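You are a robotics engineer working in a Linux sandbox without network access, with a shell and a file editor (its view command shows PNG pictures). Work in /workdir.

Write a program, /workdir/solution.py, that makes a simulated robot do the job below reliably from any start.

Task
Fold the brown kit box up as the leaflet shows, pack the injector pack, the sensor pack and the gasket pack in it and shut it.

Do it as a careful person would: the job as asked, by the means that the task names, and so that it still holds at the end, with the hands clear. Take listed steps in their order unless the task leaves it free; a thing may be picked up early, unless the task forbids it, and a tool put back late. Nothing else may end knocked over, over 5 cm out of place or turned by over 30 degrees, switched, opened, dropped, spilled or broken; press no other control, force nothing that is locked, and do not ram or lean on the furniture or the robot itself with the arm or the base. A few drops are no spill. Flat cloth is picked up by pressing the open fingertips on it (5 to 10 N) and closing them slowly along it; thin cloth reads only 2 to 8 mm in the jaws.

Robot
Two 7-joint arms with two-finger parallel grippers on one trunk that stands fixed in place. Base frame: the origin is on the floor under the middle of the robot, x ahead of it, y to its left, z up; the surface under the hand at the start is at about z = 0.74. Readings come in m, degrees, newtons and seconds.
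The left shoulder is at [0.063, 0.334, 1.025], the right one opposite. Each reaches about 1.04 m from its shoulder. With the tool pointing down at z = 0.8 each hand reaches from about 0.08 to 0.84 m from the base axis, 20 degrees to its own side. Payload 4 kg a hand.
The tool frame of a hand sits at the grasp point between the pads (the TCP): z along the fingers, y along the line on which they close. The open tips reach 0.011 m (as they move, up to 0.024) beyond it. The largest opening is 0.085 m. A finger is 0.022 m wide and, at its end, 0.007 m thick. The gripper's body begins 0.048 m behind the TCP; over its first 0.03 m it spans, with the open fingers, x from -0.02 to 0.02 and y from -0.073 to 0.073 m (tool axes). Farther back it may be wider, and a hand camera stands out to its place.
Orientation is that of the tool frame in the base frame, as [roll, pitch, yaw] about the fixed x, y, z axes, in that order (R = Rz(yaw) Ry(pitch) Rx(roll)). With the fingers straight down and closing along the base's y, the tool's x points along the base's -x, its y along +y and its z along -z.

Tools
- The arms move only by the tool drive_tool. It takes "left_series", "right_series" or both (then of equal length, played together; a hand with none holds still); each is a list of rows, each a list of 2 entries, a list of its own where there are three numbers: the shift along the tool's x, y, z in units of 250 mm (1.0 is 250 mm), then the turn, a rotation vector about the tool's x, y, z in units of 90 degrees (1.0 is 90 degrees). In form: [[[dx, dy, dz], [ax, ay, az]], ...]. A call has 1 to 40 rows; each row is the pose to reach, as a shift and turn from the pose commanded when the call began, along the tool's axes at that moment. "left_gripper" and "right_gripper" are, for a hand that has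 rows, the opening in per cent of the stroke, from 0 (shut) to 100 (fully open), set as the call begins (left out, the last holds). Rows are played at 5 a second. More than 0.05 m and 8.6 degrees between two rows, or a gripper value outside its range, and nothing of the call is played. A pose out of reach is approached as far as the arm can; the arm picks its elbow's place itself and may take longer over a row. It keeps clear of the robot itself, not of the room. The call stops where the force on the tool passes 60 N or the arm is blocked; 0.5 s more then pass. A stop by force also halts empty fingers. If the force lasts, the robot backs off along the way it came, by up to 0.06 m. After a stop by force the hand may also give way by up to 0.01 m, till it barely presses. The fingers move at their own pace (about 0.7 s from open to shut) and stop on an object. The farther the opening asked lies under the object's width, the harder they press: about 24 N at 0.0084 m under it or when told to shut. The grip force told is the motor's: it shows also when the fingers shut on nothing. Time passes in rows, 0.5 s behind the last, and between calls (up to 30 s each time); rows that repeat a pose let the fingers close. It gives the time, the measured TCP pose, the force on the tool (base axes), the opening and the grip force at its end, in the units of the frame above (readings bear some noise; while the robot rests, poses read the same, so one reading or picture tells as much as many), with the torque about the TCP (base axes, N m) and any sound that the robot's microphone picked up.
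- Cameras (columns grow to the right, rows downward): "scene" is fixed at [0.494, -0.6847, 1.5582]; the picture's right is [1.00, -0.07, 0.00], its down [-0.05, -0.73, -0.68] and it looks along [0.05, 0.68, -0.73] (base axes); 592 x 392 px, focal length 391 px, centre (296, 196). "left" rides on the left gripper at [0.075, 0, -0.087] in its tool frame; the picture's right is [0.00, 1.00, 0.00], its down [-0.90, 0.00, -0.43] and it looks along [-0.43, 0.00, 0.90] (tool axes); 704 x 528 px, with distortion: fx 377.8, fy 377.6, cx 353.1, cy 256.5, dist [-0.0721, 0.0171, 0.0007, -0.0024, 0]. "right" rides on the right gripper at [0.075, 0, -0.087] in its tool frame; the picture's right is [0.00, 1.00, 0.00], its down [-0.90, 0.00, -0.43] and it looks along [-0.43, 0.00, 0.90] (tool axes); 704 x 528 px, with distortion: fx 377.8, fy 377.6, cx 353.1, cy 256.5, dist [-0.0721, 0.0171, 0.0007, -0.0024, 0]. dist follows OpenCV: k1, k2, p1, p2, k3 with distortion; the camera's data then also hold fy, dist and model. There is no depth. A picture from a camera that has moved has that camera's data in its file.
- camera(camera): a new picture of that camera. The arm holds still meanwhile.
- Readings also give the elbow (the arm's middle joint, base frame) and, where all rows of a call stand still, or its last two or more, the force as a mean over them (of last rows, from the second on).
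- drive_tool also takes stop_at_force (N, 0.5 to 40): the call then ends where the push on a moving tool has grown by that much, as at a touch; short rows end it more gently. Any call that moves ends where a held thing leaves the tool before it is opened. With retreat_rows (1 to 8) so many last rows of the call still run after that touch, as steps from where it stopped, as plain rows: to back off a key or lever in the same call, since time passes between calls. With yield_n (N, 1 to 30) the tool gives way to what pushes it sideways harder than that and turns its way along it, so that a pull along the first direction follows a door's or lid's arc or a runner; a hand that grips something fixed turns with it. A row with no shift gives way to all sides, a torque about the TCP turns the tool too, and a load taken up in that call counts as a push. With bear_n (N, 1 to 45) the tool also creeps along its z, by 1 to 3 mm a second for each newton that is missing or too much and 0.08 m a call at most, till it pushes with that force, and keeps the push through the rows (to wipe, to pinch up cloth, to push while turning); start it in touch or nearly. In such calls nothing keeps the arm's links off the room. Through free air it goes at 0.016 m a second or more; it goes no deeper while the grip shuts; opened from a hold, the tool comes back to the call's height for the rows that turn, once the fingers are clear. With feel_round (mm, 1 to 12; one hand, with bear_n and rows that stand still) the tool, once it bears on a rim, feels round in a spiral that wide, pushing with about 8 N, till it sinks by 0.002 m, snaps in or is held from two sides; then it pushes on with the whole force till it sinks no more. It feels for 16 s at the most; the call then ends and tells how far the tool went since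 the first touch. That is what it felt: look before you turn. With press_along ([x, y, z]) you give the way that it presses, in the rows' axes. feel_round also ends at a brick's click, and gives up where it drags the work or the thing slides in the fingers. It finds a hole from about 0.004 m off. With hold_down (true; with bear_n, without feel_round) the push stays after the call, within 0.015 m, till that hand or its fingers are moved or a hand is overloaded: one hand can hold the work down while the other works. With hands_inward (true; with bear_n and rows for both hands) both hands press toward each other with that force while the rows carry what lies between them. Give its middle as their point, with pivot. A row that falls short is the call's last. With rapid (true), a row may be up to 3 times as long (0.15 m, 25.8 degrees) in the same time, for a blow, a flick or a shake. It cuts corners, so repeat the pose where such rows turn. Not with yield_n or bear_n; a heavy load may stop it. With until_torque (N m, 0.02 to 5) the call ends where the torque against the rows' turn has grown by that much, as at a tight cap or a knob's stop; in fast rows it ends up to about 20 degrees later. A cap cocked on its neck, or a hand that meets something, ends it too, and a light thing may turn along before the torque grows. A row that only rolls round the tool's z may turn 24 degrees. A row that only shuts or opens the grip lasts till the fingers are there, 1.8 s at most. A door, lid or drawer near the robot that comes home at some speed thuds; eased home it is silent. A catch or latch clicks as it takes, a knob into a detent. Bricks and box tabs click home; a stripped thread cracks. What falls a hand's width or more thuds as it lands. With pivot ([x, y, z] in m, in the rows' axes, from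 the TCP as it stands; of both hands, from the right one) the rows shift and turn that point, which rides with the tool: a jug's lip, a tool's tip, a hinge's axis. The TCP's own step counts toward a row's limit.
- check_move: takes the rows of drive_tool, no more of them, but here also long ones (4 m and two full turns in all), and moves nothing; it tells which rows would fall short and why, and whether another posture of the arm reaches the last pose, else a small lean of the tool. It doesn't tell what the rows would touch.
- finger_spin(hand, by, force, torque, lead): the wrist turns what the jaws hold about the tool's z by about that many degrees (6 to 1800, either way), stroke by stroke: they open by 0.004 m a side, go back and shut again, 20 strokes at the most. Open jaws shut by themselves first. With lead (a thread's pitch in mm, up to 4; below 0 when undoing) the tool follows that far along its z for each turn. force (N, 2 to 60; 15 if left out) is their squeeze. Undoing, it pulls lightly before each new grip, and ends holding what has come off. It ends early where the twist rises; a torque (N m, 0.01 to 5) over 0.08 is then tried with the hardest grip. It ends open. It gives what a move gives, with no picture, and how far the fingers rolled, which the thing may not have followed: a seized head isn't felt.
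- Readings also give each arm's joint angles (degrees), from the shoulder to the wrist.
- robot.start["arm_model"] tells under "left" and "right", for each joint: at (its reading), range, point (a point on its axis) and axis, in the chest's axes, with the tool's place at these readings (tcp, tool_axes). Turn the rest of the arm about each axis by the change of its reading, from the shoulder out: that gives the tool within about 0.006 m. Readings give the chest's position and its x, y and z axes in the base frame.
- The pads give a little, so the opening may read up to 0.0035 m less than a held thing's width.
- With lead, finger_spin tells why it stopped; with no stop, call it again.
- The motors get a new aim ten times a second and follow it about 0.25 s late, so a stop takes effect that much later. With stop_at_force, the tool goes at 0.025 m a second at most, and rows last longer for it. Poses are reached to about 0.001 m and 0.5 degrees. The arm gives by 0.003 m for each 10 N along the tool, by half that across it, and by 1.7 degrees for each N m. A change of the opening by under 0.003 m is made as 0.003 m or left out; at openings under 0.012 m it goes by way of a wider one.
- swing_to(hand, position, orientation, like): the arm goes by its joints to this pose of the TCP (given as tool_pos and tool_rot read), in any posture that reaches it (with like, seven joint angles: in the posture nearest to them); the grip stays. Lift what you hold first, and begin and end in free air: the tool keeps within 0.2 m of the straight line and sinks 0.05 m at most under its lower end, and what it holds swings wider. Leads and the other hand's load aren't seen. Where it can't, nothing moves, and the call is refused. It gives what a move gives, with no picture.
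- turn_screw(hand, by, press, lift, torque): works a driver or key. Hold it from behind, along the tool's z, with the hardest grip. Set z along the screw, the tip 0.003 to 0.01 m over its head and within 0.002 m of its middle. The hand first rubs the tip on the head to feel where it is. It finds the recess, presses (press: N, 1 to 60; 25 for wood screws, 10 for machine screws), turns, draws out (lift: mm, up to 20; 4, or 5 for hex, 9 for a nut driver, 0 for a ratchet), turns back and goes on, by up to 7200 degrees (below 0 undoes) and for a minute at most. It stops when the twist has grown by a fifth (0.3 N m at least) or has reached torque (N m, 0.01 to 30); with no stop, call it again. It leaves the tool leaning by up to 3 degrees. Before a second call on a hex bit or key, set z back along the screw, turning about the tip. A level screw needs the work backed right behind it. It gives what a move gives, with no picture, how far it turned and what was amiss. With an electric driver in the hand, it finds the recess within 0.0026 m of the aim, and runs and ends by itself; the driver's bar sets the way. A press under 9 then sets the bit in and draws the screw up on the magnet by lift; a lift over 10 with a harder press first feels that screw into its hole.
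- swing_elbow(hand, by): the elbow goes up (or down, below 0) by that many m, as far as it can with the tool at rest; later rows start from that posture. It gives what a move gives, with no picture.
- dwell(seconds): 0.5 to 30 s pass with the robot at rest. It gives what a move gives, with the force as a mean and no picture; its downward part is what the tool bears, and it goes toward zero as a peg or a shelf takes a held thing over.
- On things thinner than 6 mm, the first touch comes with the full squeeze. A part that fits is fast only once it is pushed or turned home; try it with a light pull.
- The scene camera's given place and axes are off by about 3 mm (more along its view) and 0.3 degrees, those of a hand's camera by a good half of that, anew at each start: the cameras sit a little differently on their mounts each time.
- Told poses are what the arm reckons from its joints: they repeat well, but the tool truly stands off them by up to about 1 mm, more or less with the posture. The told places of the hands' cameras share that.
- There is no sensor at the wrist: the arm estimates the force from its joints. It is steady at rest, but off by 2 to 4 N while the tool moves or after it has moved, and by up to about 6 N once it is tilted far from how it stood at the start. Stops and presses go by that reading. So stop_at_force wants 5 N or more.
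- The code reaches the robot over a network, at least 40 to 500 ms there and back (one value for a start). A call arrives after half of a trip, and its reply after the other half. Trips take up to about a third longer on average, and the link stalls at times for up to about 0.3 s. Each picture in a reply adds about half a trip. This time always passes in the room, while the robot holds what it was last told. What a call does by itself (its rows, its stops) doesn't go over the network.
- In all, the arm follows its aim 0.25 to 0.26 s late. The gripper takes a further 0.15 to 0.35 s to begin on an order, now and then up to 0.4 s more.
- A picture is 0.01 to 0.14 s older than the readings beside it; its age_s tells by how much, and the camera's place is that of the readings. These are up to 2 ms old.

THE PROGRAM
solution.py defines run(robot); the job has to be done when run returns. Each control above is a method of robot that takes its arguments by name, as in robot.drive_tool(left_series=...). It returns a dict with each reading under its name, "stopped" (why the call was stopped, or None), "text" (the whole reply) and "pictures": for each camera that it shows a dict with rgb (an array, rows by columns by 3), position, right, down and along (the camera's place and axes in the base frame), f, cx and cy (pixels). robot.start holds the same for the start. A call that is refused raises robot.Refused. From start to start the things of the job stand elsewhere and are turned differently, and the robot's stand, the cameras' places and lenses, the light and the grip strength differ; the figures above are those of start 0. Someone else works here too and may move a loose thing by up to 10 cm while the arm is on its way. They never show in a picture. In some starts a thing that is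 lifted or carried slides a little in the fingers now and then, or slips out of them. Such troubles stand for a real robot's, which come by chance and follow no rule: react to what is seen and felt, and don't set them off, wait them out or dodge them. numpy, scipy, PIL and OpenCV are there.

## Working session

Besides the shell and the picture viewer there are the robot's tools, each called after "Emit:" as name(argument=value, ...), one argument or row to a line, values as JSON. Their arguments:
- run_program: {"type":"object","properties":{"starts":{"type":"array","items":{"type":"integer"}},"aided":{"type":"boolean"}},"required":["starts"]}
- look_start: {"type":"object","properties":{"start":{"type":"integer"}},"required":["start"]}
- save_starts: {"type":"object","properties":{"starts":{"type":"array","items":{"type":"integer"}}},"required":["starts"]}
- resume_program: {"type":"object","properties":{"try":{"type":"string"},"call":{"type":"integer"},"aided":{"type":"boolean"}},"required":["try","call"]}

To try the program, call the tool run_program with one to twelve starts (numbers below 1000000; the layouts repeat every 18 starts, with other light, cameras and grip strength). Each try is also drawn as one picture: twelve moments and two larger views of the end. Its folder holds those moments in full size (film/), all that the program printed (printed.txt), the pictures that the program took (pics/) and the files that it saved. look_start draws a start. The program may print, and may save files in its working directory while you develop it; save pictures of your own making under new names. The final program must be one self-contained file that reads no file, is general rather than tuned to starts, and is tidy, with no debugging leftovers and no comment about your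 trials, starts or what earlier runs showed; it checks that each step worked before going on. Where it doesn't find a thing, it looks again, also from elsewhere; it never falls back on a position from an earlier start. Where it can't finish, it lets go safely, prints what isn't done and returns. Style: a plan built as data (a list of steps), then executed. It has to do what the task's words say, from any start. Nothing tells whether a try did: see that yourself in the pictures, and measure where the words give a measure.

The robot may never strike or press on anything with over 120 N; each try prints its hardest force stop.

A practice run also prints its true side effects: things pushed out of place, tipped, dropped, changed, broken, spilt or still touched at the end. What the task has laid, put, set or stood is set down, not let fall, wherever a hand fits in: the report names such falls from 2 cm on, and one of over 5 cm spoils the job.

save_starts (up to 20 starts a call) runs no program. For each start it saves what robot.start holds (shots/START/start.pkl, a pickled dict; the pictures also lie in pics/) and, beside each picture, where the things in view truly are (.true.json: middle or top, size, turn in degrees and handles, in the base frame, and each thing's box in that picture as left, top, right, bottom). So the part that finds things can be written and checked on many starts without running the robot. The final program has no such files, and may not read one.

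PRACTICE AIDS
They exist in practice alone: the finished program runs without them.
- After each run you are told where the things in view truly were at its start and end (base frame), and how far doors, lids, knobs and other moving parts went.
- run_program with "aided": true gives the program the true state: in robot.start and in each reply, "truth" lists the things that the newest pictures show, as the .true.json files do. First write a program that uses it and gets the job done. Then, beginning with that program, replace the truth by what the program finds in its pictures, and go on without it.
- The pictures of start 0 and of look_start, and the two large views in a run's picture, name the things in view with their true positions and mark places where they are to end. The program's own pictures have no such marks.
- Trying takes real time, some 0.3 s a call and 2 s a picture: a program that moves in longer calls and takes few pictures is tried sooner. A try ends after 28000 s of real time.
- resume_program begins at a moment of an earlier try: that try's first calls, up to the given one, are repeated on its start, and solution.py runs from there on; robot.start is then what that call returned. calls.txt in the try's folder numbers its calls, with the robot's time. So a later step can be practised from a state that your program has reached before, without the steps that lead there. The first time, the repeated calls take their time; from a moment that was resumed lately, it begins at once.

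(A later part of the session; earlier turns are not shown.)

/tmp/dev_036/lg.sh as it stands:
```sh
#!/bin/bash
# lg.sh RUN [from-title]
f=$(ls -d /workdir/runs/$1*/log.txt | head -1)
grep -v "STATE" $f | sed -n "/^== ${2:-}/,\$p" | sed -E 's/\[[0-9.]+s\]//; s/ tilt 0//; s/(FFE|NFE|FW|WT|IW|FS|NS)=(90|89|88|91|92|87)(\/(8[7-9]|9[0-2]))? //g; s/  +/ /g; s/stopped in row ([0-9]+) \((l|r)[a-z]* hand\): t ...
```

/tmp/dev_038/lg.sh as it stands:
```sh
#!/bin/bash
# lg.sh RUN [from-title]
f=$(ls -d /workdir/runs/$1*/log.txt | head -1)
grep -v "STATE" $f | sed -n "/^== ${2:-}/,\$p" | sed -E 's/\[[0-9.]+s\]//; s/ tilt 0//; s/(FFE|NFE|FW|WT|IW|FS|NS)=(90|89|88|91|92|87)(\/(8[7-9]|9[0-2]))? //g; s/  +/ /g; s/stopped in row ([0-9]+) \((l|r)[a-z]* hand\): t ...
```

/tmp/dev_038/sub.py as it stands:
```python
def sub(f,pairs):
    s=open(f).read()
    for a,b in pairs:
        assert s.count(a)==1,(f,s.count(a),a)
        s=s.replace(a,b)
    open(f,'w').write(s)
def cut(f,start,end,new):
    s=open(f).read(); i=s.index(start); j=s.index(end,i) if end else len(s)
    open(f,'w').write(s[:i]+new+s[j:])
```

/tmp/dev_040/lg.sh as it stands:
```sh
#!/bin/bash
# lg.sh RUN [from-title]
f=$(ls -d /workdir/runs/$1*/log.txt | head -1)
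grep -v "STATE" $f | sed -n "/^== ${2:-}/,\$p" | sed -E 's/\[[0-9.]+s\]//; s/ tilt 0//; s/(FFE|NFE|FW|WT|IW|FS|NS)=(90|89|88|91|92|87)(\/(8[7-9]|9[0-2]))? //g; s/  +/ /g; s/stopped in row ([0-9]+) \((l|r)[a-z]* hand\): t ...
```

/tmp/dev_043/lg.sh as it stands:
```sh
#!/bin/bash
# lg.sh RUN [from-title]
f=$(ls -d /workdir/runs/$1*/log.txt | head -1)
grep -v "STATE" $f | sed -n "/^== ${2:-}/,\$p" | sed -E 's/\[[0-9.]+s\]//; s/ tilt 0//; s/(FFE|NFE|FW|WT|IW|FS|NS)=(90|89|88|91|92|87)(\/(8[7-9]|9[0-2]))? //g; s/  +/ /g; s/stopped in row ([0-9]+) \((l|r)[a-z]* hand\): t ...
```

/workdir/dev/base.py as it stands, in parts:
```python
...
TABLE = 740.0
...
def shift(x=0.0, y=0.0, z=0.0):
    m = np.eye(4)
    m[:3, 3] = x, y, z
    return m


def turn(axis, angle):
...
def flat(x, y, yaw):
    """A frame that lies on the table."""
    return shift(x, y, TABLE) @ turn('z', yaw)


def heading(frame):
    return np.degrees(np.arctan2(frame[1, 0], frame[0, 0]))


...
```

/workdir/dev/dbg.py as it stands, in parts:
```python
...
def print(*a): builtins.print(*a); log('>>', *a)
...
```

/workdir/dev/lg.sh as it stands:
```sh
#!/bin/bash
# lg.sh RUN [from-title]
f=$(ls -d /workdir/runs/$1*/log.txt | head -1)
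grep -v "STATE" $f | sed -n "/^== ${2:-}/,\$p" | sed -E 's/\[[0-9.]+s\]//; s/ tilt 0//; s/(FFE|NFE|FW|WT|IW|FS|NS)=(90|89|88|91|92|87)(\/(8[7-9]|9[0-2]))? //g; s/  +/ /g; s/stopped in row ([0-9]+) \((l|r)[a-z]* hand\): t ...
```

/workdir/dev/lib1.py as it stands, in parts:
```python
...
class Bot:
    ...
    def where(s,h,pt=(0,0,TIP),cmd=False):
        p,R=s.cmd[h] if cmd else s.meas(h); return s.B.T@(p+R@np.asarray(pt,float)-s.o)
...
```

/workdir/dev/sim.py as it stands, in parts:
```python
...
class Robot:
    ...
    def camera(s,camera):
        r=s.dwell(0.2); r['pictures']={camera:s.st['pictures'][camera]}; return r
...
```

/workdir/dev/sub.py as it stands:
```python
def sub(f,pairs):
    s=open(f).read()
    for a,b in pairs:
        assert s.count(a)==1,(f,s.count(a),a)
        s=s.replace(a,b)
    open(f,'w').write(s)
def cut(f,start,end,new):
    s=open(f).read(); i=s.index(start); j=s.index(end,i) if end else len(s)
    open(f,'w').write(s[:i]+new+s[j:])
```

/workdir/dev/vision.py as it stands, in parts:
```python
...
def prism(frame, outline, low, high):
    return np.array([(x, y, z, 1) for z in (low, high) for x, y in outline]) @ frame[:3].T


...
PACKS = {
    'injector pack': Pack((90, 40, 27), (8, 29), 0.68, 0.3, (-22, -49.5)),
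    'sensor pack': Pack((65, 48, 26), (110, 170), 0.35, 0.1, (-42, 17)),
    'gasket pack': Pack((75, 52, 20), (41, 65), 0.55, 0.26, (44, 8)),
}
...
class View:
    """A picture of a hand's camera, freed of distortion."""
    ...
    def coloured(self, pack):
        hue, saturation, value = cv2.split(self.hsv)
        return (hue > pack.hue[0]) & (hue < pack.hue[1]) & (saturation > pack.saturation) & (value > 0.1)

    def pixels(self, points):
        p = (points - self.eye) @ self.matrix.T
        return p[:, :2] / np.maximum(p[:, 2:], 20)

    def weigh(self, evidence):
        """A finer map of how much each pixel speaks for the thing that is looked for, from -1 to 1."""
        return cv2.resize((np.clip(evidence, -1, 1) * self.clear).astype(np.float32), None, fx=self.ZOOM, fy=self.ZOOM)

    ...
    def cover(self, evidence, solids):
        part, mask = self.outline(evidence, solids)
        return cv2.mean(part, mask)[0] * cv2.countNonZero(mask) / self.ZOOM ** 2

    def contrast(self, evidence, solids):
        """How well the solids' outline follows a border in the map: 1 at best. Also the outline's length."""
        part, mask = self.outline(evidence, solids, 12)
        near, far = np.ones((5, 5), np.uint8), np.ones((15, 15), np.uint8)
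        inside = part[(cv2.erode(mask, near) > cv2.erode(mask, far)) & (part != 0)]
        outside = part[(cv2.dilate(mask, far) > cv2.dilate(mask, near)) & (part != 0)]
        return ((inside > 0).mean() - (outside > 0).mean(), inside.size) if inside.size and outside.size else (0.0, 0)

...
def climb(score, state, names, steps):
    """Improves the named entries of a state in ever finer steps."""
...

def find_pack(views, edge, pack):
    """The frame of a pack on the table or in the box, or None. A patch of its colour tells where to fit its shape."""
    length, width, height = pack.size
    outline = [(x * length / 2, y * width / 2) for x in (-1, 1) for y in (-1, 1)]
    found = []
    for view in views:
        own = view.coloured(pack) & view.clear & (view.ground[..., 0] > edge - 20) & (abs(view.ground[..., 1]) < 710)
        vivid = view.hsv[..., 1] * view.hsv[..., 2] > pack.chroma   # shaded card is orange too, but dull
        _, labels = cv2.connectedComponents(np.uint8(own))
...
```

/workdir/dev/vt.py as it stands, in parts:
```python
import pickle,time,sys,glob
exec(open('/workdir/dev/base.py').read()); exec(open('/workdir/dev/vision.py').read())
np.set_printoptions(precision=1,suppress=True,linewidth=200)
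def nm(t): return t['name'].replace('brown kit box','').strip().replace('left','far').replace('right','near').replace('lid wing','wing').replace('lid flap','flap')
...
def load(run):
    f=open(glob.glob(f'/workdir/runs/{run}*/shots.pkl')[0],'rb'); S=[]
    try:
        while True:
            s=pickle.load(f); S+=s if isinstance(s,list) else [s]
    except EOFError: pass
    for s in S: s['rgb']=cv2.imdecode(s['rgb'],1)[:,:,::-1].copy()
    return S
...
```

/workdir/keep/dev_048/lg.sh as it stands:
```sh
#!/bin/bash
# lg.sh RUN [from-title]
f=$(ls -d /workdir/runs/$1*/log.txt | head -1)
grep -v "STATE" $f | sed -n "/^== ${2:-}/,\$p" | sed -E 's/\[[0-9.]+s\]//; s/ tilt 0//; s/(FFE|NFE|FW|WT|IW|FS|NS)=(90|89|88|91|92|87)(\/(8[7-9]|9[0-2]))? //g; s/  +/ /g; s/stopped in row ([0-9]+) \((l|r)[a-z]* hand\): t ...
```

```bash
cd /workdir; dev/lg.sh 049_start46 "pack the inj" | head -70; ls runs/049_start46/film; grep -n "212\|213\|214\|215" runs/049_start46/joints.txt
```

```text
== pack the injector pack #197 t=487 edge=354.0
 front #200 t=497 BW=30 FBE=87 F=59 IW=93 NBE=86 box [-0.9 -0.2] 0.4 tilt 29 l[ 1 -1 0]g9.6 r[-1 -1 -1]g84.8
 based #201 t=499 BW=30 FBE=87 F=59 IW=93 NBE=86 box [-0.7 -0.7] 0.4 l[ 2 -1 -1]g9.6 r[ 0 0 -1]g84.8
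 fit #207 t=509 0.91 at (130,60,-0.2) err (1.0,-0.1,-0.2) FBE=88/87 NBE=89 BW=28/31 FWG=95/94 NWG=93/97 F=62/59 
 packs inj [703.6 376.6] e[ 0.6 -0.4 -0.7]
 held #212 t=520 FBE=87 FWG=94 F=59 L=-1 NWG=97 box [-1. 0.1] 0.2 l[ 0 -1 0]g39.2 r[-1 -1 -1]g84.8
 down #214 t=529 BW=31 FBE=87 L=-1 NBE=86 box [-2. 0.1] 0.2 l[3 0 1]g39.2 r[-1 -1 0]g84.8
 fit #218 t=534 0.87 at (129,60,-0.2) err (0.8,0.2,-0.2) FBE=89/87 NBE=90/86 BW=28/31 FWG=95/94 NWG=93/97 F=62/59 
>> pack the injector pack: not yet right: injector pack
 off #220 right [-1.3 0.8 0.1] 0.2
 off #223 right [-1.5 0.9 0.2] 0.4
 packs inj [411.7 17.7] e[ -5.3 6.7 -36.5]
 off #228 right [-1.3 1. 0.5] 0.3
 off #231 right [-1.9 0.6 -0. ] 0.5
 packs inj [410.2 17.4] e[ -6.8 6.4 -38. ]
 off #236 right [1.4 1.4 0.1] 0.3
 packs inj [409.6 18.1] e[ -7.4 7.1 -35. ]
 packs inj [413.5 11. ] e[-3.5 -0. 1.5]
 ! #244 stopped in row 2 (left hand): the force on the tool changed by as much as was asked; the commanded pose now lies on the row's line, as far along as the tool got
 off #248 left [-0.8 -0.3 1.7] 0.4
 packs inj [412.2 -0.3] e[ -5.8 -11.3 17. ]
 off #254 left [-0.5 -0.9 -1.5] 0.1
 off #256 left [-0.1 0.5 1.8] 0.1
 packs inj [409.9 19.1] e[ -8.1 8.1 -35. ]
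 off #262 left [ 0.5 -0.7 -1.5] 0.2
 packs inj [411.4 18.7] e[ -6.6 7.7 -18. ]
>> pack the injector pack: the injector pack could not be taken
 fit #279 t=612 0.85 at (129,60,-0.2) err (1.1,0.2,-0.2) FBE=89/87 NBE=88 BW=23/25 FWG=95/94 NWG=96/97 F=60/59 
 off #280 left [ 0.6 -0.5 -1.4] 0.1
 off #283 right [-0.6 -0.7 1.2] 0.2
 packs inj [410.6 16.8] e[ -7.4 5.8 -39. ]
 off #288 left [ 0.6 -0.9 -1.4] 0.2
 packs inj [412.7 18.3] e[ -5.3 7.3 -18.7]
 off #296 left [ 0.5 -0.6 -1.3] 0.2
 packs inj [412.1 8.7] e[-5.9 -2.3 1.5]
 ! #299 stopped in row 1 (left hand): the force on the tool changed by as much as was asked; the commanded pose now lies on the row's line, as far along as the tool got
 off #303 left [-0. -1.8 0.7] 0.4
 packs inj [411.5 19.9] e[ -6.5 8.9 -29.5]
 off #309 left [ 1. -0.6 -1.1] 0.4
 packs inj [412.3 10.1] e[-5.7 -0.9 2.8]
 ! #312 stopped in row 2 (left hand): the force on the tool changed by as much as was asked; the commanded pose now lies on the row's line, as far along as the tool got
 off #316 left [-1.3 -1.8 2.1] 0.4
 packs inj [411.8 -1. ] e[ -5.2 -10. 15. ]
>> pack the injector pack: the injector pack could not be taken
 fit #331 t=686 0.85 at (128,59,0.4) err (1.1,0.0,0.4) FBE=89/87 NBE=89/85 BW=24/26 FWG=95/94 NWG=96/97 F=61/59 
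 off #332 left [ 0.4 -0.3 -1.5] 0.2
 packs inj [410.9 15.9] e[ -6.1 6.9 -38. ]
 off #340 left [ 0.1 -0.8 -1.4] 0.1
 packs inj [413.2 9.9] e[-3.8 0.9 1.5]
 ! #343 stopped in row 2 (left hand): the force on the tool changed by as much as was asked; the commanded pose now lies on the row's line, as far along as the tool got
 off #347 left [-0.3 -2.8 3. ] 0.8
 packs inj [412. 14.9] e[ -5. 5.9 -36. ]
 off #353 left [-2.1 0.1 -0.5] 0.3
 off #355 left [ 0.3 1.7 -0.9] 0.2
 packs inj [412.3 -0.9] e[-4.7 -9.9 13. ]
 packs inj [412.7 -1. ] e[ -4.3 -10. 14.3]
 packs inj [412.4 16.8] e[ -4.6 7.8 -18. ]
>> pack the injector pack: the injector pack could not be taken
 fit #387 t=766 0.87 at (128,59,0.5) err (1.8,-0.3,-0.5) FBE=88/87 NBE=88/85 BW=23/24 FWG=95/94 NWG=96/97 F=61/59 
 packs inj [410.9 9.6] e[-6.1 0.6 -1. ]
 off #393 left [-1. -1.1 -0.4] 0.6
 packs inj [411. 16.4] e[ -6. 7.4 -33. ]
 off #401 left [-1.7 -1.3 0.2] 0.6
 packs inj [413.1 -1.3] e[ -3.9 -10.3 16.7]
 off #404 left [-1.5 -0.5 -0.6] 0.4
 packs inj [412.1 16.5] e[ -4.9 7.5 -18. ]
 off #412 left [-1.7 -0.1 -1.3] 0.4
 off #414 left [-0.4 1.7 -0. ] 0.5
 packs inj [412.3 16.4] e[ -4.7 7.4 -17.1]
 off #422 left [-0.8 2.2 -0. ] 0.4
00_0s.png
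01_33s.png
02_67s.png
03_92s.png
04_136s.png
05_185s.png
06_270s.png
07_340s.png
08_480s.png
09_596s.png
10_779s.png
11_848s.png
171:212 drive [ -2  61   5  58  -6  62 -21] [-8 19 -2 83  1 77  6]
172:213 drive [ 38  40  -1  89   0  51 -39] [-8 19 -2 83  1 77  6]
173:214 drive [ 38  46  -1  92   0  42 -38] [-8 19 -2 83  1 77  6]
174:215 drive [ 38  39  -1  88   0  53 -38] [-8 19 -2 83  1 77  6]
```

```bash
cd /workdir; cat > solution.py <<'E'
import numpy as np
def run(robot):
    print(robot.start['left_tool_pos'], robot.start['left_tool_rot'], robot.start['left_finger_gap'], robot.start['left_finger_force'])
    for c in ('left','right','scene'):
        r=robot.camera(camera=c)
        for t in r.get('truth',[]):
            if 'pack' in t['name']: print(c,t)
E
```

```text
(no output)
```

Emit:
resume_program(
  try="049_start46",
  call=213,
  aided=true,
)

```text
start 46: the program ran to its end; ended at 527 s after 3 calls; force stops 0; side effects: kit injector is still touched; picture: runs/050_start46/film.png
truly, at the start (base frame, m): brown kit box middle [0.569, 0.06, 0.741], turned -177.0 degrees; injector pack middle [0.703, 0.377, 0.753], turned 29.0 degrees; brown kit box inside top [0.569, 0.058, 0.743], turned -177.0 degrees; sensor pack middle [0.554, 0.41, 0.753], turned -2.0 degrees; gasket pack middle [0.678, -0.412, 0.75], turned -141.0 degrees; brown kit box inner wall middle [0.56, 0.232, 0.741], turned to -0.0 degrees (shut 90.0, open 0.0); brown kit box wall top middle [0.562, 0.203, 0.741], turned to -0.0 degrees (shut 90.0, open 0.0); brown kit box front wall middle [0.563, 0.173, 0.741], turned to -0.0 degrees (shut 90.0, open 0.0); brown kit box right lid wing middle [0.462, -0.17, 0.741], turned to 0.0 degrees (shut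 90.0, open 0.0); brown kit box right back ear middle [0.446, -0.059, 0.741], turned to 0.0 degrees (shut 90.0, open 0.0); brown kit box left front ear middle [0.691, 0.178, 0.741], turned to -0.0 degrees (shut 90.0, open 0.0); brown kit box right front ear middle [0.435, 0.166, 0.741], turned to -0.0 degrees (shut 90.0, open 0.0); brown kit box lid middle [0.579, -0.161, 0.741], turned to 0.0 degrees (shut 90.0, open 0.0); brown kit box back wall middle [0.574, -0.053, 0.741], turned to -0.0 degrees (shut 90.0, open 0.0); brown kit box right side middle [0.441, 0.054, 0.741], turned to 0.0 degrees (shut 90.0, open 0.0); brown kit box lid flap middle [0.585, -0.265, 0.741], turned to 0.0 degrees (shut 90.0, open 0.0)
truly, at the end (base frame, m): brown kit box middle [0.483, 0.06, 0.741], turned 180.0 degrees; injector pack middle [0.408, 0.01, 0.821], turned 0.0 degrees; brown kit box inside top [0.483, 0.058, 0.743], turned 180.0 degrees; sensor pack middle [0.588, 0.499, 0.753], turned 0.0 degrees; gasket pack middle [0.678, -0.412, 0.75], turned -141.0 degrees; brown kit box right back ear middle [0.41, -0.025, 0.768], turned to 86.4 degrees (shut 90.0, open 0.0); brown kit box back wall middle [0.483, -0.05, 0.755], turned to 30.7 degrees (shut 90.0, open 0.0); brown kit box right side middle [0.381, 0.06, 0.768], turned to 89.8 degrees (shut 90.0, open 0.0); brown kit box left back ear middle [0.555, -0.025, 0.768], turned to 87.2 degrees (shut 90.0, open 0.0); brown kit box wall top middle [0.483, 0.143, 0.795], turned to 87.1 degrees (shut 90.0, open 0.0); brown kit box inner wall middle [0.483, 0.139, 0.769], turned to 92.1 degrees (shut 90.0, open 0.0); brown kit box front wall middle [0.483, 0.147, 0.768], turned to 89.5 degrees (shut 90.0, open 0.0); brown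 kit box lid middle [0.483, -0.143, 0.809], turned to -1.1 degrees (shut 90.0, open 0.0); brown kit box right lid wing middle [0.388, -0.136, 0.828], turned to 97.1 degrees (shut 90.0, open 0.0); brown kit box left lid wing middle [0.578, -0.136, 0.828], turned to 94.4 degrees (shut 90.0, open 0.0); brown kit box lid flap middle [0.483, -0.215, 0.871], turned to 58.7 degrees (shut 90.0, open 0.0)
truly, parts that move: brown kit box inner wall turns from 90 (shut) to 0 (open) degrees: -0 at the start, -0 to 106.6 on the way, 92.1 at the end; brown kit box wall top turns from 90 (shut) to 0 (open) degrees: -0 at the start, -0 to 98.3 on the way, 87.1 at the end; brown kit box front wall turns from 90 (shut) to 0 (open) degrees: -0 at the start, -0 to 90.6 on the way, 89.5 at the end; brown kit box right lid wing turns from 90 (shut) to 0 (open) degrees: 0 at the start, 0 to 169.4 on the way, 97.1 at the end; brown kit box right back ear turns from 90 (shut) to 0 (open) degrees: 0 at the start, -59.6 to 151.6 on the way, 86.4 at the end; brown kit box left front ear turns from 90 (shut) to 0 (open) degrees: -0 at the start, -45.4 to 151.4 on the way, 89.6 at the end; brown kit box right front ear turns from 90 (shut) to 0 (open) degrees: -0 at the start, -59.7 to 150.7 on the way, 89.6 at the end; brown kit box lid turns from 90 (shut) to 0 (open) degrees: 0 at the start, -2.1 to 6.7 on the way, -1.1 at the end
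[0.4624, 0.0099, 0.8385] [179.9, 0.1, -0.1] 0.0392 16.7
left {'name': 'injector pack', 'centre': [0.408, 0.01, 0.82], 'size': [0.09, 0.04, 0.027], 'yaw': 0.0, 'tilt': 0, 'foot_top_z': [0.807, 0.834]}
left {'name': 'sensor pack', 'centre': [0.588, 0.499, 0.753], 'size': [0.065, 0.048, 0.026], 'yaw': 0.0, 'tilt': 0, 'foot_top_z': [0.74, 0.766]}
left {'name': 'gasket pack', 'centre': [0.678, -0.412, 0.75], 'size': [0.075, 0.052, 0.02], 'yaw': -141.0, 'tilt': 0, 'foot_top_z': [0.74, 0.76]}
right {'name': 'injector pack', 'centre': [0.408, 0.01, 0.821], 'size': [0.09, 0.04, 0.027], 'yaw': 0.0, 'tilt': 0, 'foot_top_z': [0.807, 0.834]}
right {'name': 'sensor pack', 'centre': [0.588, 0.499, 0.753], 'size': [0.065, 0.048, 0.026], 'yaw': 0.0, 'tilt': 0, 'foot_top_z': [0.74, 0.766]}
right {'name': 'gasket pack', 'centre': [0.678, -0.412, 0.75], 'size': [0.075, 0.052, 0.02], 'yaw': -141.0, 'tilt': 0, 'foot_top_z': [0.74, 0.76]}
scene {'name': 'injector pack', 'centre': [0.408, 0.01, 0.821], 'size': [0.09, 0.04, 0.027], 'yaw': 0.0, 'tilt': 0, 'foot_top_z': [0.807, 0.834]}
scene {'name': 'sensor pack', 'centre': [0.588, 0.499, 0.753], 'size': [0.065, 0.048, 0.026], 'yaw': 0.0, 'tilt': 0, 'foot_top_z': [0.74, 0.766]}
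scene {'name': 'gasket pack', 'centre': [0.678, -0.412, 0.75], 'size': [0.075, 0.052, 0.02], 'yaw': -141.0, 'tilt': 0, 'foot_top_z': [0.74, 0.76]}
```

```bash
cd /workdir; ls runs/050_start46/pics; cat runs/050_start46/printed.txt | head -3
```

```text
256_left.json
256_left.png
257_right.json
257_right.png
258_scene.json
258_scene.png
[0.4624, 0.0099, 0.8385] [179.9, 0.1, -0.1] 0.0392 16.7
left {'name': 'injector pack', 'centre': [0.408, 0.01, 0.82], 'size': [0.09, 0.04, 0.027], 'yaw': 0.0, 'tilt': 0, 'foot_top_z': [0.807, 0.834]}
left {'name': 'sensor pack', 'centre': [0.588, 0.499, 0.753], 'size': [0.065, 0.048, 0.026], 'yaw': 0.0, 'tilt': 0, 'foot_top_z': [0.74, 0.766]}
```

View /workdir/runs/050_start46/pics/256_left.png

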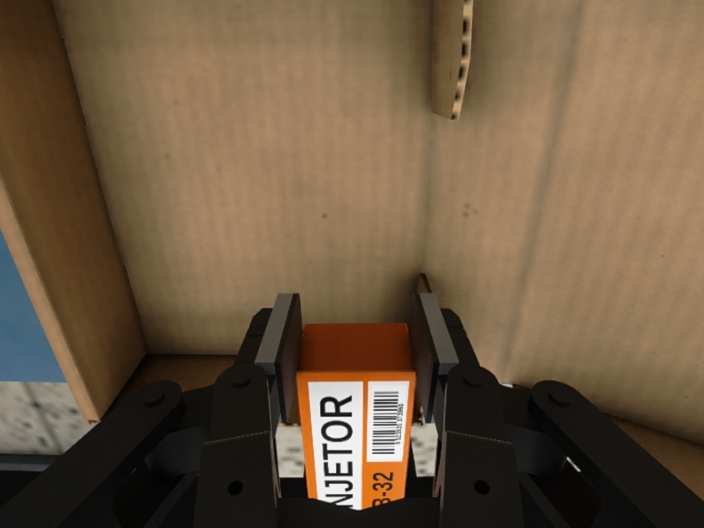

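View /workdir/runs/050_start46/pics/258_scene.png

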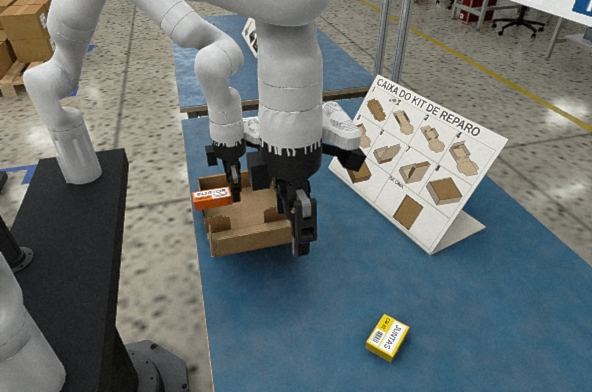

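Emit:
resume_program(
  try="049_start46",
  call=212,
  aided=true,
)

```text
start 46: the program ran to its end; ended at 520 s after 3 calls; force stops 0; side effects: kit injector is still touched; picture: runs/051_start46/film.png
truly, at the start (base frame, m): brown kit box middle [0.569, 0.06, 0.741], turned -177.0 degrees; injector pack middle [0.703, 0.377, 0.753], turned 29.0 degrees; brown kit box inside top [0.569, 0.058, 0.743], turned -177.0 degrees; sensor pack middle [0.554, 0.41, 0.753], turned -2.0 degrees; gasket pack middle [0.678, -0.412, 0.75], turned -141.0 degrees; brown kit box inner wall middle [0.56, 0.232, 0.741], turned to -0.0 degrees (shut 90.0, open 0.0); brown kit box wall top middle [0.562, 0.203, 0.741], turned to -0.0 degrees (shut 90.0, open 0.0); brown kit box front wall middle [0.563, 0.173, 0.741], turned to -0.0 degrees (shut 90.0, open 0.0); brown kit box right lid wing middle [0.462, -0.17, 0.741], turned to 0.0 degrees (shut 90.0, open 0.0); brown kit box right back ear middle [0.446, -0.059, 0.741], turned to 0.0 degrees (shut 90.0, open 0.0); brown kit box left front ear middle [0.691, 0.178, 0.741], turned to -0.0 degrees (shut 90.0, open 0.0); brown kit box right front ear middle [0.435, 0.166, 0.741], turned to -0.0 degrees (shut 90.0, open 0.0); brown kit box lid middle [0.579, -0.161, 0.741], turned to 0.0 degrees (shut 90.0, open 0.0); brown kit box back wall middle [0.574, -0.053, 0.741], turned to -0.0 degrees (shut 90.0, open 0.0); brown kit box right side middle [0.441, 0.054, 0.741], turned to 0.0 degrees (shut 90.0, open 0.0); brown kit box lid flap middle [0.585, -0.265, 0.741], turned to 0.0 degrees (shut 90.0, open 0.0)
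truly, at the end (base frame, m): brown kit box middle [0.483, 0.06, 0.741], turned 180.0 degrees; injector pack middle [0.656, 0.351, 0.754], turned 29.0 degrees; brown kit box inside top [0.483, 0.058, 0.743], turned 180.0 degrees; sensor pack middle [0.588, 0.499, 0.753], turned 0.0 degrees; gasket pack middle [0.678, -0.412, 0.75], turned -141.0 degrees; brown kit box lid flap middle [0.483, -0.215, 0.871], turned to 58.7 degrees (shut 90.0, open 0.0); brown kit box wall top middle [0.483, 0.143, 0.795], turned to 87.1 degrees (shut 90.0, open 0.0); brown kit box inner wall middle [0.483, 0.139, 0.769], turned to 92.1 degrees (shut 90.0, open 0.0); brown kit box left lid wing middle [0.578, -0.136, 0.828], turned to 94.4 degrees (shut 90.0, open 0.0); brown kit box lid middle [0.483, -0.143, 0.809], turned to -1.1 degrees (shut 90.0, open 0.0); brown kit box right lid wing middle [0.388, -0.136, 0.828], turned to 97.1 degrees (shut 90.0, open 0.0); brown kit box left back ear middle [0.555, -0.025, 0.768], turned to 87.2 degrees (shut 90.0, open 0.0); kit box leaflet middle [0.911, -0.01, 0.873], turned -75.0 degrees; brown kit box back wall middle [0.483, -0.05, 0.755], turned to 30.7 degrees (shut 90.0, open 0.0)
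truly, parts that move: brown kit box inner wall turns from 90 (shut) to 0 (open) degrees: -0 at the start, -0 to 106.6 on the way, 92.1 at the end; brown kit box wall top turns from 90 (shut) to 0 (open) degrees: -0 at the start, -0 to 98.3 on the way, 87.1 at the end; brown kit box front wall turns from 90 (shut) to 0 (open) degrees: -0 at the start, -0 to 90.6 on the way, 89.5 at the end; brown kit box right lid wing turns from 90 (shut) to 0 (open) degrees: 0 at the start, 0 to 169.4 on the way, 97.1 at the end; brown kit box right back ear turns from 90 (shut) to 0 (open) degrees: 0 at the start, -59.6 to 151.6 on the way, 86.4 at the end; brown kit box left front ear turns from 90 (shut) to 0 (open) degrees: -0 at the start, -45.4 to 151.4 on the way, 89.6 at the end; brown kit box right front ear turns from 90 (shut) to 0 (open) degrees: -0 at the start, -59.7 to 150.7 on the way, 89.6 at the end; brown kit box lid turns from 90 (shut) to 0 (open) degrees: 0 at the start, -2.1 to 6.7 on the way, -1.1 at the end
[0.7032, 0.3772, 0.7719] [179.8, -0.1, 28.5] 0.0392 16.6
left {'name': 'injector pack', 'centre': [0.656, 0.351, 0.754], 'size': [0.09, 0.04, 0.027], 'yaw': 29.0, 'tilt': 0, 'foot_top_z': [0.74, 0.767]}
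left {'name': 'sensor pack', 'centre': [0.588, 0.499, 0.753], 'size': [0.065, 0.048, 0.026], 'yaw': 0.0, 'tilt': 0, 'foot_top_z': [0.74, 0.766]}
left {'name': 'gasket pack', 'centre': [0.678, -0.412, 0.75], 'size': [0.075, 0.052, 0.02], 'yaw': -141.0, 'tilt': 0, 'foot_top_z': [0.74, 0.76]}
right {'name': 'injector pack', 'centre': [0.656, 0.351, 0.754], 'size': [0.09, 0.04, 0.027], 'yaw': 29.0, 'tilt': 0, 'foot_top_z': [0.74, 0.767]}
right {'name': 'sensor pack', 'centre': [0.588, 0.499, 0.753], 'size': [0.065, 0.048, 0.026], 'yaw': 0.0, 'tilt': 0, 'foot_top_z': [0.74, 0.766]}
right {'name': 'gasket pack', 'centre': [0.678, -0.412, 0.75], 'size': [0.075, 0.052, 0.02], 'yaw': -141.0, 'tilt': 0, 'foot_top_z': [0.74, 0.76]}
scene {'name': 'injector pack', 'centre': [0.656, 0.351, 0.754], 'size': [0.09, 0.04, 0.027], 'yaw': 29.0, 'tilt': 0, 'foot_top_z': [0.74, 0.767]}
scene {'name': 'sensor pack', 'centre': [0.588, 0.499, 0.753], 'size': [0.065, 0.048, 0.026], 'yaw': 0.0, 'tilt': 0, 'foot_top_z': [0.74, 0.766]}
scene {'name': 'gasket pack', 'centre': [0.678, -0.412, 0.75], 'size': [0.075, 0.052, 0.02], 'yaw': -141.0, 'tilt': 0, 'foot_top_z': [0.74, 0.76]}
```

```bash
cd /workdir; cat > /tmp/p1.py <<'E'
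exec(open('/workdir/dev/vt.py').read())
import os
for d in sorted(glob.glob('/workdir/runs/0[3-4]*')):
    if not os.path.exists(d+'/shots.pkl'): continue
    f=open(d+'/shots.pkl','rb'); S=[]
    try:
        while True:
            s=pickle.load(f); S+=s if isinstance(s,list) else [s]
    except EOFError: pass
    first={}
    for s in S:
        T={nm(t):t for t in s.get('truth') or []}
        if '' not in T or T['']['tilt']>5: continue
        b=flat(T['']['centre'][0]*1000,T['']['centre'][1]*1000,T['']['yaw']%360-180)
        for n,p in PACKS.items():
            if n in T and n not in first and 'front wall' in s.get('locked',()):
                c=(np.linalg.inv(b)@[*np.array(T[n]['centre'])*1000,1])[:3]
                if abs(c[0])<100 and abs(c[1])<85: first[n]=f'{n[:3]} {np.round(c[:2]-p.spot).astype(int)} t{T[n]["tilt"]} y{(T[n]["yaw"]-heading(b)+90)%180-90:.0f}'
    if first: print(d.split('/')[-1],*first.values(),sep=' | ')
E
python3 /tmp/p1.py; grep -l "slipped\|did not get\|held thing" runs/0[3-4]*/log.txt | wc -l; grep -h ">> " runs/0[3-4]*/log.txt | sort | uniq -c | sort -rn | head -30
```

```text
034_start7 | inj [3 0] t0 y0 | sen [0 1] t0 y0 | gas [3 0] t0 y0
035_start7 | inj [3 0] t0 y0 | sen [0 0] t0 y0 | gas [ 2 -1] t0 y0
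036_start15 | inj [0 2] t0 y0 | sen [0 1] t0 y0 | gas [0 2] t0 y0
036_start5 | inj [0 0] t0 y0 | sen [1 0] t0 y0 | gas [0 0] t0 y0
038_start22 | inj [0 0] t0 y0 | sen [0 0] t0 y0 | gas [-1  1] t0 y0
040_start20 | inj [2 0] t0 y0 | sen [3 0] t0 y0 | gas [-1  0] t0 y1
040_start21 | inj [0 0] t0 y0 | sen [2 1] t0 y0 | gas [2 1] t0 y0
040_start25 | inj [ 2 -2] t0 y1 | sen [ 1 -2] t0 y0 | gas [0 0] t0 y0
040_start30 | inj [0 2] t0 y1 | sen [-1  1] t0 y0 | gas [0 1] t0 y0
043_start21 | inj [-1  0] t0 y-1 | sen [2 1] t0 y0 | gas [0 0] t0 y0
044_start21 | inj [0 0] t0 y0 | sen [0 1] t0 y0 | gas [-1  0] t0 y0
046_start21 | inj [0 0] t0 y0 | sen [-1  0] t0 y0 | gas [-1  0] t0 y0
047_start40 | inj [1 0] t0 y-1 | sen [2 0] t0 y0 | gas [2 1] t0 y-1
047_start41 | inj [1 0] t0 y0 | sen [1 1] t0 y0 | gas [2 1] t0 y0
047_start43 | inj [-1  0] t0 y0 | sen [0 0] t0 y0 | gas [-1 -1] t0 y0
047_start44 | inj [-1  0] t0 y0 | sen [0 1] t0 y0 | gas [0 1] t0 y-1
049_start36 | inj [2 2] t0 y-1 | sen [1 2] t0 y-1 | gas [0 1] t0 y-1
049_start37 | inj [ 1 -2] t0 y-1 | sen [2 0] t0 y0 | gas [-1  0] t0 y0
049_start38 | inj [1 0] t0 y1 | sen [1 0] t0 y0 | gas [0 0] t0 y0
049_start42 | inj [-1  0] t0 y0 | sen [0 0] t0 y-1 | gas [2 0] t0 y0
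049_start45 | inj [1 0] t0 y0 | sen [2 1] t0 y0 | gas [-1  0] t0 y0
049_start46 | inj [-43   0] t40 y0
049_start47 | inj [0 2] t0 y-1 | sen [1 2] t0 y0 | gas [-1  0] t0 y0
049_start49 | inj [2 0] t0 y0 | sen [ 3 -1] t0 y0 | gas [-1  1] t0 y0
33
     24 >> The box is folded, packed and shut.
     12 >> crease the near wing: not yet right: near wing
      8 >> pack the injector pack: the injector pack could not be taken
      7 >> start the back wall: not yet right: back wall
      7 >> start the back wall: a pose was out of reach
      5 >> pack the injector pack: the box was not found
      5 >> fold the back wall up: not yet right: back wall
      4 >> turn two ears in: a pose was out of reach
      4 >> shut the lid: not yet right: back wall, lid
      4 >> pack the injector pack: a pose was out of reach
      4 >> crease the near wing: a pose was out of reach
      4 >> crease the far wing: stopped in row 10 (right hand): the arm was blocked (hand on the other arm); the commanded pose is now the measured one
      4 >> Stopped (crease the near wing). Not done: crease the near wing; turn two ears in; turn the other ears in; crease the tuck flap; fold the front wall up; roll the inner wall in; take the front as locked; start the back wall; fold the back wall up; pack the injector pack; pack the sensor pack; pack the gasket pack; shut the lid
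      3 >> crease the far wing: stopped in row 5 (right hand): the arm was blocked (hand on the other arm); the commanded pose is now the measured one
      3 >> Stopped (pack the injector pack). Not done: pack the injector pack; pack the sensor pack; pack the gasket pack; shut the lid
      2 >> fold the near side up: the box would not stay in its place
      1 >> turn two ears in: stopped in row 1 (left hand): the force on the tool changed by as much as was asked; the commanded pose now lies on the row's line, as far along as the tool got
      1 >> shut the lid: not yet right: lid
      1 >> pack the injector pack: stopped in row 8 (left hand): the held thing left the tool; the commanded pose is now the measured one
      1 >> pack the injector pack: stopped in row 13 (left hand): the held thing left the tool; the commanded pose is now the measured one
      1 >> pack the injector pack: not yet right: injector pack
      1 >> fold the near side up: stopped in row 13 (right hand): the arm was blocked (arm near the robot's body); the commanded pose is now the measured one
      1 >> fold the near side up: not yet right: near side
      1 >> fold the far side up: stopped in row 5 (left hand): the held thing left the tool; the commanded pose is now the measured one
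      1 >> crease the far wing: stopped in row 5 (right hand): the arm was blocked; the commanded pose is now the measured one
      1 >> Stopped (turn two ears in). Not done: turn two ears in; turn the other ears in; crease the tuck flap; fold the front wall up; roll the inner wall in; take the front as locked; start the back wall; fold the back wall up; pack the injector pack; pack the sensor pack; pack the gasket pack; shut the lid
      1 >> Stopped (start the back wall). Not done: start the back wall; fold the back wall up; pack the injector pack; pack the sensor pack; pack the gasket pack; shut the lid
      1 >> Stopped (start the back wall). Not done: start the back wall; fold the back wall up; fold the far wing in; fold the near wing in; fold the tuck flap in; pack the injector pack; pack the sensor pack; pack the gasket pack; shut the lid
      1 >> Stopped (shut the lid). Not done: shut the lid
      1 >> Stopped (pack the injector pack). Not done: pack the injector pack
```

```bash
cd /workdir; grep -l "injector pack: stopped in row .*held thing" runs/*/log.txt; for f in $(grep -l "injector pack: stopped in row .*held thing" runs/*/log.txt); do r=$(basename $(dirname $f)); echo "--- $r"; dev/lg.sh $r "pack the inj" | head -24; done; grep -h "packs " runs/04*/log.txt | awk '{print}' | grep -E "e\[ *-?[0-9]{2}" | grep -v "inj \[41" | head -20
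```

```text
runs/040_start20/log.txt
runs/040_start30/log.txt
--- 040_start20
== pack the injector pack #203 t=479 edge=352.0
 packs inj [586.3 459.7] e[-1.7 -1.3 -0.4]
 held #208 t=489 BW=34 FWG=94 F=54 NWG=96 box [-1.2 -0.4] -0.2 l[0 0 0]g39.1 r[ 1 -1 0]g85.1
 ! #209 held-left l13
>> pack the injector pack: held-left l13
 fit #217 t=503 0.87 at (131,57,0.2) err (1.2,0.4,0.2) FBE=87/87 NBE=89 BW=32/34 FWG=94/94 NWG=93/96 F=57/54 
 packs inj [461. 415.] e[-1. -1. 0.4]
 held #222 t=516 FWG=94 F=54 NWG=96 box [-1.2 -0.4] -0.2 l[0 0 0]g39.5 r[ 1 -1 2]g85.1
 down #224 t=524 BW=34 FBE=87 NBE=88 box [-1.2 -0.4] -0.2 l[-1 -1 2]g39.5 r[-1 0 1]g85.1
 fit #228 t=530 0.87 at (131,57,0.2) err (1.2,0.4,0.2) FBE=87/87 NBE=88/88 BW=32/34 FWG=94/94 NWG=93/96 F=57/54 
 packs inj [460.3 4.8] e[-1.7 -3.2 2.3]
== pack the sensor pack #228 t=530 edge=352.0
 packs sen [512.9 538. ] e[-1.1 -1. 0.3]
 held #233 t=540 BW=34 FWG=94 F=54 NWG=96 box [-1.2 -0.4] -0.2 l[ 0 -1 1]g47.1 r[ 0 -2 -1]g85.1
 down #235 t=548 BW=34 FBE=87 NBE=88 NWG=96 box [-1.2 -0.4] -0.2 l[-1 0 3]g47.1 r[-1 -1 2]g85.1
 fit #239 t=554 0.87 at (131,57,0.2) err (1.2,0.4,0.2) FBE=88/87 NBE=88/88 BW=32/34 FWG=94/94 NWG=93/96 F=57/54 
== pack the gasket pack #239 t=554 edge=352.0
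 packs gas [ 683.8 -444.9] e[1.8 1.1 0.3]
 held #244 t=565 FBE=87 FWG=94 F=54 NWG=96 box [-1.2 -0.4] -0.2 l[-1 -2 0]g85.1 r[ 1 -1 2]g51.3
 down #246 t=576 BW=34 FBE=87 FWG=94 NBE=88 box [-1.2 -0.4] -0.2 l[0 0 0]g85.1 r[ 3 -1 2]g51.3
 fit #250 t=582 0.89 at (132,57,-0.0) err (1.9,0.4,-0.0) FBE=88/87 NBE=87/88 BW=32/34 FWG=93/94 NWG=93/96 F=56/54 
== shut the lid #250 t=582 edge=352.0
 up #253 t=598 BW=89 FBE=90 FWG=94 L=3 NBE=90 NWG=96 box [-1.9 -0.4] 0.0 l[ 0 0 -1]g60.4 r[ 1 -6 0]g0.0
 lid #255 t=602 BW=90 FBE=90 FWG=94 F=54 L=63 NBE=90 box [-0.9 2.6] 0.0 l[ 0 2 -1]g60.4 r[ 1 -4 13]g0.0
--- 040_start30
== pack the injector pack #167 t=459 edge=402.0
 packs inj [841.5 420.9] e[-2.5 -0.1 -2.7]
 off #171 left [ 0.8 -0.2 1.6] 0.3
 packs inj [844.7 421.2] e[ 0.7 0.2 -0.7]
 held #175 t=476 BW=35 FWG=95 F=56 NWG=95 box [ 0.2 -1.6] -0.3 l[0 1 2]g39.2 r[0 2 1]g85.3
 ! #176 held-left l8
>> pack the injector pack: held-left l8
 fit #184 t=491 0.95 at (131,53,0.2) err (-0.2,1.6,0.2) FBE=89/88 NBE=89/87 BW=33/35 FWG=95/95 NWG=95/95 F=57/56 
 packs inj [750.3 492. ] e[ 0.3 1. -1. ]
 off #188 left [ 0.2 -0.1 1.9] 0.2
 packs inj [750.5 490.4] e[ 0.5 -0.6 0.3]
 held #192 t=511 BW=35 FBE=88 FWG=95 F=56 NWG=95 box [ 0.2 -1.6] -0.2 l[-1 1 1]g39.2 r[0 2 1]g85.3
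 down #194 t=522 BW=35 FBE=88 NBE=87 box [ 0.2 -1.6] -0.2 l[0 0 3]g39.2 r[0 1 0]g85.3
 fit #198 t=528 0.94 at (131,53,0.2) err (-0.2,1.6,0.2) FBE=89/88 NBE=89 BW=33/35 FWG=95/95 NWG=95/95 F=57/56 
== pack the sensor pack #198 t=528 edge=402.0
 off #199 left [-0.5 0.4 -1.9] 0.1
 packs sen [659.6 431. ] e[ 0.6 -0. 0.1]
 held #203 t=540 BW=35 FWG=95 F=56 NWG=95 box [ 0.2 -1.6] -0.2 l[1 0 1]g47.2 r[-1 1 1]g85.3
 down #205 t=550 BW=35 FBE=88 NBE=87 NWG=95 box [ 0.2 -1.6] -0.2 l[0 0 3]g47.2 r[-1 1 0]g85.3
 fit #210 t=559 0.95 at (131,53,0.2) err (-0.2,1.6,0.2) FBE=89/88 NBE=88/87 BW=33/35 FWG=95/95 NWG=95/95 F=57/56 
== pack the gasket pack #210 t=559 edge=402.0
 packs gas [ 825. -274.7] e[-0. 1.3 -2.2]
 packs gas [ 825.5 -276.7] e[ 0.5 -0.7 -0.1]
 held #218 t=576 BW=35 FBE=88 FWG=95 F=56 box [ 0.2 -1.6] -0.2 l[-2 -1 2]g85.3 r[1 1 2]g50.8
```

```bash
cd /workdir; nproc; cat > /tmp/p2.py <<'E'
exec(open('/workdir/dev/vt.py').read())
import os
from multiprocessing import Pool
def one(run):
    S=load(run); out=[]
    for s in S:
        T={nm(t):t for t in s.get('truth') or []}
        if not s['edge']: continue
        v=View(s)
        for n,pack in PACKS.items():
            if n not in T: continue
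            t=T[n]; c=np.array(t['centre'])*1000
            length,width,height=pack.size
            outline=[(x*length/2,y*width/2) for x in (-1,1) for y in (-1,1)]
            px=v.pixels(prism(flat(c[0],c[1],t['yaw']),outline,0,height)).astype(int)
            if px.min()<0 or px[:,0].max()>700 or px[:,1].max()>525 or not v.clear[px[:,1],px[:,0]].all(): continue
            f=find_pack([v],s['edge'],pack)
            inbox='' in T and np.linalg.norm(c[:2]-np.array(T['']['centre'][:2])*1000)<100
            if f is None: out.append((run,s['call'],n,inbox,t['tilt'],None,None,None)); continue
            own=v.coloured(pack)
            other=np.any([v.coloured(p) for p in PACKS.values() if p is not pack],axis=0)
            card=cv2.morphologyEx(np.uint8(v.card),cv2.MORPH_OPEN,np.ones((7,7),np.uint8))>0
            ev=v.weigh(np.where(own,1,np.where(v.table|card|other,-1,0.8)))
            sol=[prism(f,outline,0,height)]
            area=cv2.contourArea(cv2.convexHull(np.float32(v.pixels(sol[0]))))
            out.append((run,s['call'],n,inbox,t['tilt'],v.cover(ev,sol)/area,v.contrast(ev,sol)[0],np.linalg.norm(f[:2,3]-c[:2])))
    return out
runs=[os.path.basename(d) for d in sorted(glob.glob('/workdir/runs/049*'))]
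with Pool(4) as p: R=sum(p.map(one,runs),[])
pickle.dump(R,open('/tmp/p2.pkl','wb'))
for n in PACKS:
  for name,sel in (('table',lambda r:not r[3]),('box',lambda r:r[3] and r[4]<5),('tilt',lambda r:r[4]>5)):
    Q=[r for r in R if r[2]==n and sel(r)]; F=np.array([r[5:] for r in Q if r[5] is not None])
    if len(Q): print(n,name,len(Q),'none',len(Q)-len(F),*[np.round(np.percentile(F[:,i],[0,5,25,50,95,100]),2).tolist() for i in range(3)] if len(F) else '')
E
time python3 /tmp/p2.py
```

```text
2
injector pack table 44 none 0 [0.61, 0.63, 0.85, 0.87, 0.88, 0.89] [0.44, 0.64, 0.76, 0.84, 0.96, 0.97] [0.78, 0.97, 1.71, 2.64, 5.06, 6.24]
injector pack box 56 none 14 [0.68, 0.71, 0.83, 0.87, 0.9, 0.9] [0.51, 0.67, 0.78, 0.87, 1.0, 1.0] [0.53, 0.85, 1.49, 2.41, 4.33, 4.61]
injector pack tilt 78 none 34 [0.83, 0.83, 0.84, 0.85, 0.88, 0.89] [0.35, 0.36, 0.43, 0.54, 0.6, 0.61] [4.01, 5.87, 8.31, 11.0, 12.53, 12.99]
sensor pack table 173 none 0 [0.85, 0.89, 0.9, 0.9, 0.91, 0.92] [0.68, 0.95, 1.0, 1.0, 1.0, 1.0] [0.49, 1.32, 2.14, 2.56, 5.88, 7.32]
sensor pack box 40 none 12 [0.79, 0.8, 0.86, 0.87, 0.88, 0.89] [0.6, 0.68, 0.84, 0.94, 1.0, 1.0] [1.6, 1.83, 2.27, 2.83, 6.38, 7.73]
gasket pack table 53 none 1 [0.84, 0.87, 0.88, 0.88, 0.9, 0.91] [0.54, 0.6, 0.64, 0.67, 0.98, 1.0] [0.4, 0.84, 2.09, 3.04, 4.56, 5.06]
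gasket pack box 28 none 14 [0.84, 0.85, 0.87, 0.88, 0.89, 0.89] [0.64, 0.65, 0.7, 0.79, 0.88, 0.93] [0.11, 0.26, 1.13, 1.76, 3.82, 5.07]
real	0m30.721s
user	0m46.254s
sys	0m2.741s
```

```bash
cd /workdir; cp -r dev keep/dev_051; cat > /tmp/e1.py <<'E'
exec(open('/workdir/dev/sub.py').read())
cut('/workdir/dev/vision.py','def find_pack(',None,'''def block(pack, frame):
    """A pack's corners. Its frame sits in its middle, with x along it."""
    return [np.array([(x, y, z, 2) for x in (-1, 1) for y in (-1, 1) for z in (-1, 1)]) * (*pack.size, 1) / 2 @ frame[:3].T]


def lying(pack, x, y, yaw):
    return flat(x, y, yaw) @ shift(z=pack.size[2] / 2)


def fit_pack(views, pack, guesses, free, label=0.0):
    """Fits a pack's shape from the best of these frames on, by the named shifts and turns in its own axes. Grey and
    white pixels count as its label with the given weight. Returns the frame, how much it covers, and its contrast."""
    maps = []
    for view in views:
        other = np.any([view.coloured(p) for p in PACKS.values() if p is not pack], axis=0)
        card = cv2.morphologyEx(np.uint8(view.card), cv2.MORPH_OPEN, np.ones((7, 7), np.uint8)) > 0   # a blurred orange rim looks like card
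        maps.append(view.weigh(np.where(view.coloured(pack), 1, np.where(view.table | card | other, -1, label))))

    def frame(s):
        return s['guess'] @ shift(s['x'], s['y'], s['z']) @ turn('z', s['turn']) @ turn('y', s['pitch']) @ turn('x', s['roll'])

    def score(s):
        solid = block(pack, frame(s))
        return sum(view.cover(evidence, solid) for view, evidence in zip(views, maps))

    still = dict.fromkeys(['x', 'y', 'z', 'turn', 'pitch', 'roll'], 0.0)
    rough = max((climb(score, {**still, 'guess': guess}, free, (14, 7)) for guess in guesses), key=score)
    best = climb(score, rough, free, (3, 1.5, 0.7, 0.3))
    solid = block(pack, frame(best))
    area = sum(cv2.contourArea(cv2.convexHull(np.float32(view.pixels(solid[0])))) for view in views)
    return frame(best), score(best) / area, min(view.contrast(evidence, solid)[0] for view, evidence in zip(views, maps))


def find_pack(views, edge, pack):
    """The frame of a pack that is taken to lie flat, or None. A patch of its colour tells where to fit its shape."""
    found = []
    for view in views:
        own = view.coloured(pack) & view.clear & (view.ground[..., 0] > edge - 20) & (abs(view.ground[..., 1]) < 710)
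        vivid = view.hsv[..., 1] * view.hsv[..., 2] > pack.chroma   # shaded card is orange too, but dull
        _, labels = cv2.connectedComponents(np.uint8(own))
        sizes = np.bincount(labels[own & vivid], minlength=1)
        for seed in np.argsort(-sizes)[:3]:
            if sizes[seed] > max(25, (labels == seed).sum() / 5):
                spot = view.ground[labels == seed].mean(0)
                spot += (view.eye[:2] - spot) * pack.size[2] / (view.eye[2] - TABLE)
                frame, cover, contrast = fit_pack([view], pack, [lying(pack, *spot, a) for a in range(0, 180, 45)], ['x', 'y', 'turn'], 0.8)
                if frame[0, 3] > edge and contrast > 0.35 and cover > 0.6:
                    found.append((cover, frame))
    return max(found, key=lambda f: f[0])[1] if found else None
''')
E
python3 /tmp/e1.py; cat > /tmp/p3.py <<'E'
exec(open('/workdir/dev/vt.py').read())
import json
S={s['call']:s for s in load('049_start46')}
pack=PACKS['injector pack']
ALL=['x','y','z','turn','pitch','roll']
def show(f): return f'{f[:3,3]} yaw {heading(f):.0f} pitch {np.degrees(np.arcsin(-f[2,0])):.0f} roll {np.degrees(np.arcsin(f[2,1])):.0f}'
for calls in ((217,218),(226,235),(226,242),(242,247),(235,247),(242,),(226,),(209,),(205,206)):
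    V=[View(S[c]) for c in calls]
    t=[t for t in S[calls[0]]['truth'] if t['name']=='injector pack'][0]
    f=find_pack(V,354,pack)
    t0=time.time()
    x,y=(f[:2,3] if f is not None else (412,15))
    G=[lying(pack,x,y,a)@shift(z=h)@turn('y',p)@turn('x',r) for a in range(0,180,45) for h,p,r in ((0,0,0),(25,35,0),(25,-35,0),(10,0,90))]
    g,c,k=fit_pack(V,pack,G,ALL,0.3)
    print(calls,[np.round(v.eye) for v in V],'flat',None if f is None else f[:2,3],'|',show(g),f'{c:.2f} {k:.2f}',t['centre'],t['yaw'],t['tilt'],f'{time.time()-t0:.1f}s')
E
python3 /tmp/p3.py; cat runs/050_start46/pics/256_left.json
```

```text
(217, 218) [array([ 580.,  186., 1131.]), array([ 578.,  -65., 1131.])] flat None | [399.5  29.9 806. ] yaw 104 pitch -10 roll 1 0.55 0.11 [0.417, 0.011, 0.782] 0.0 40 0.3s
{"position": [0.5373, 0.0102, 0.9262], "right": [-0.0031, -1.0, 0.0042], "down": [-0.9025, 0.0046, 0.4306], "along": [-0.4306, -0.0025, -0.9025], "f": 377.8, "cx": 353.1, "cy": 256.5, "fy": 377.6, "dist": [-0.0721, 0.0171, 0.0007, -0.0024, 0], "model": "radial", "age_s": 0.096}Traceback (most recent call last):
  File "/tmp/p3.py", line 8, in <module>
    V=[View(S[c]) for c in calls]
            ~^^^
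KeyError: 235
```

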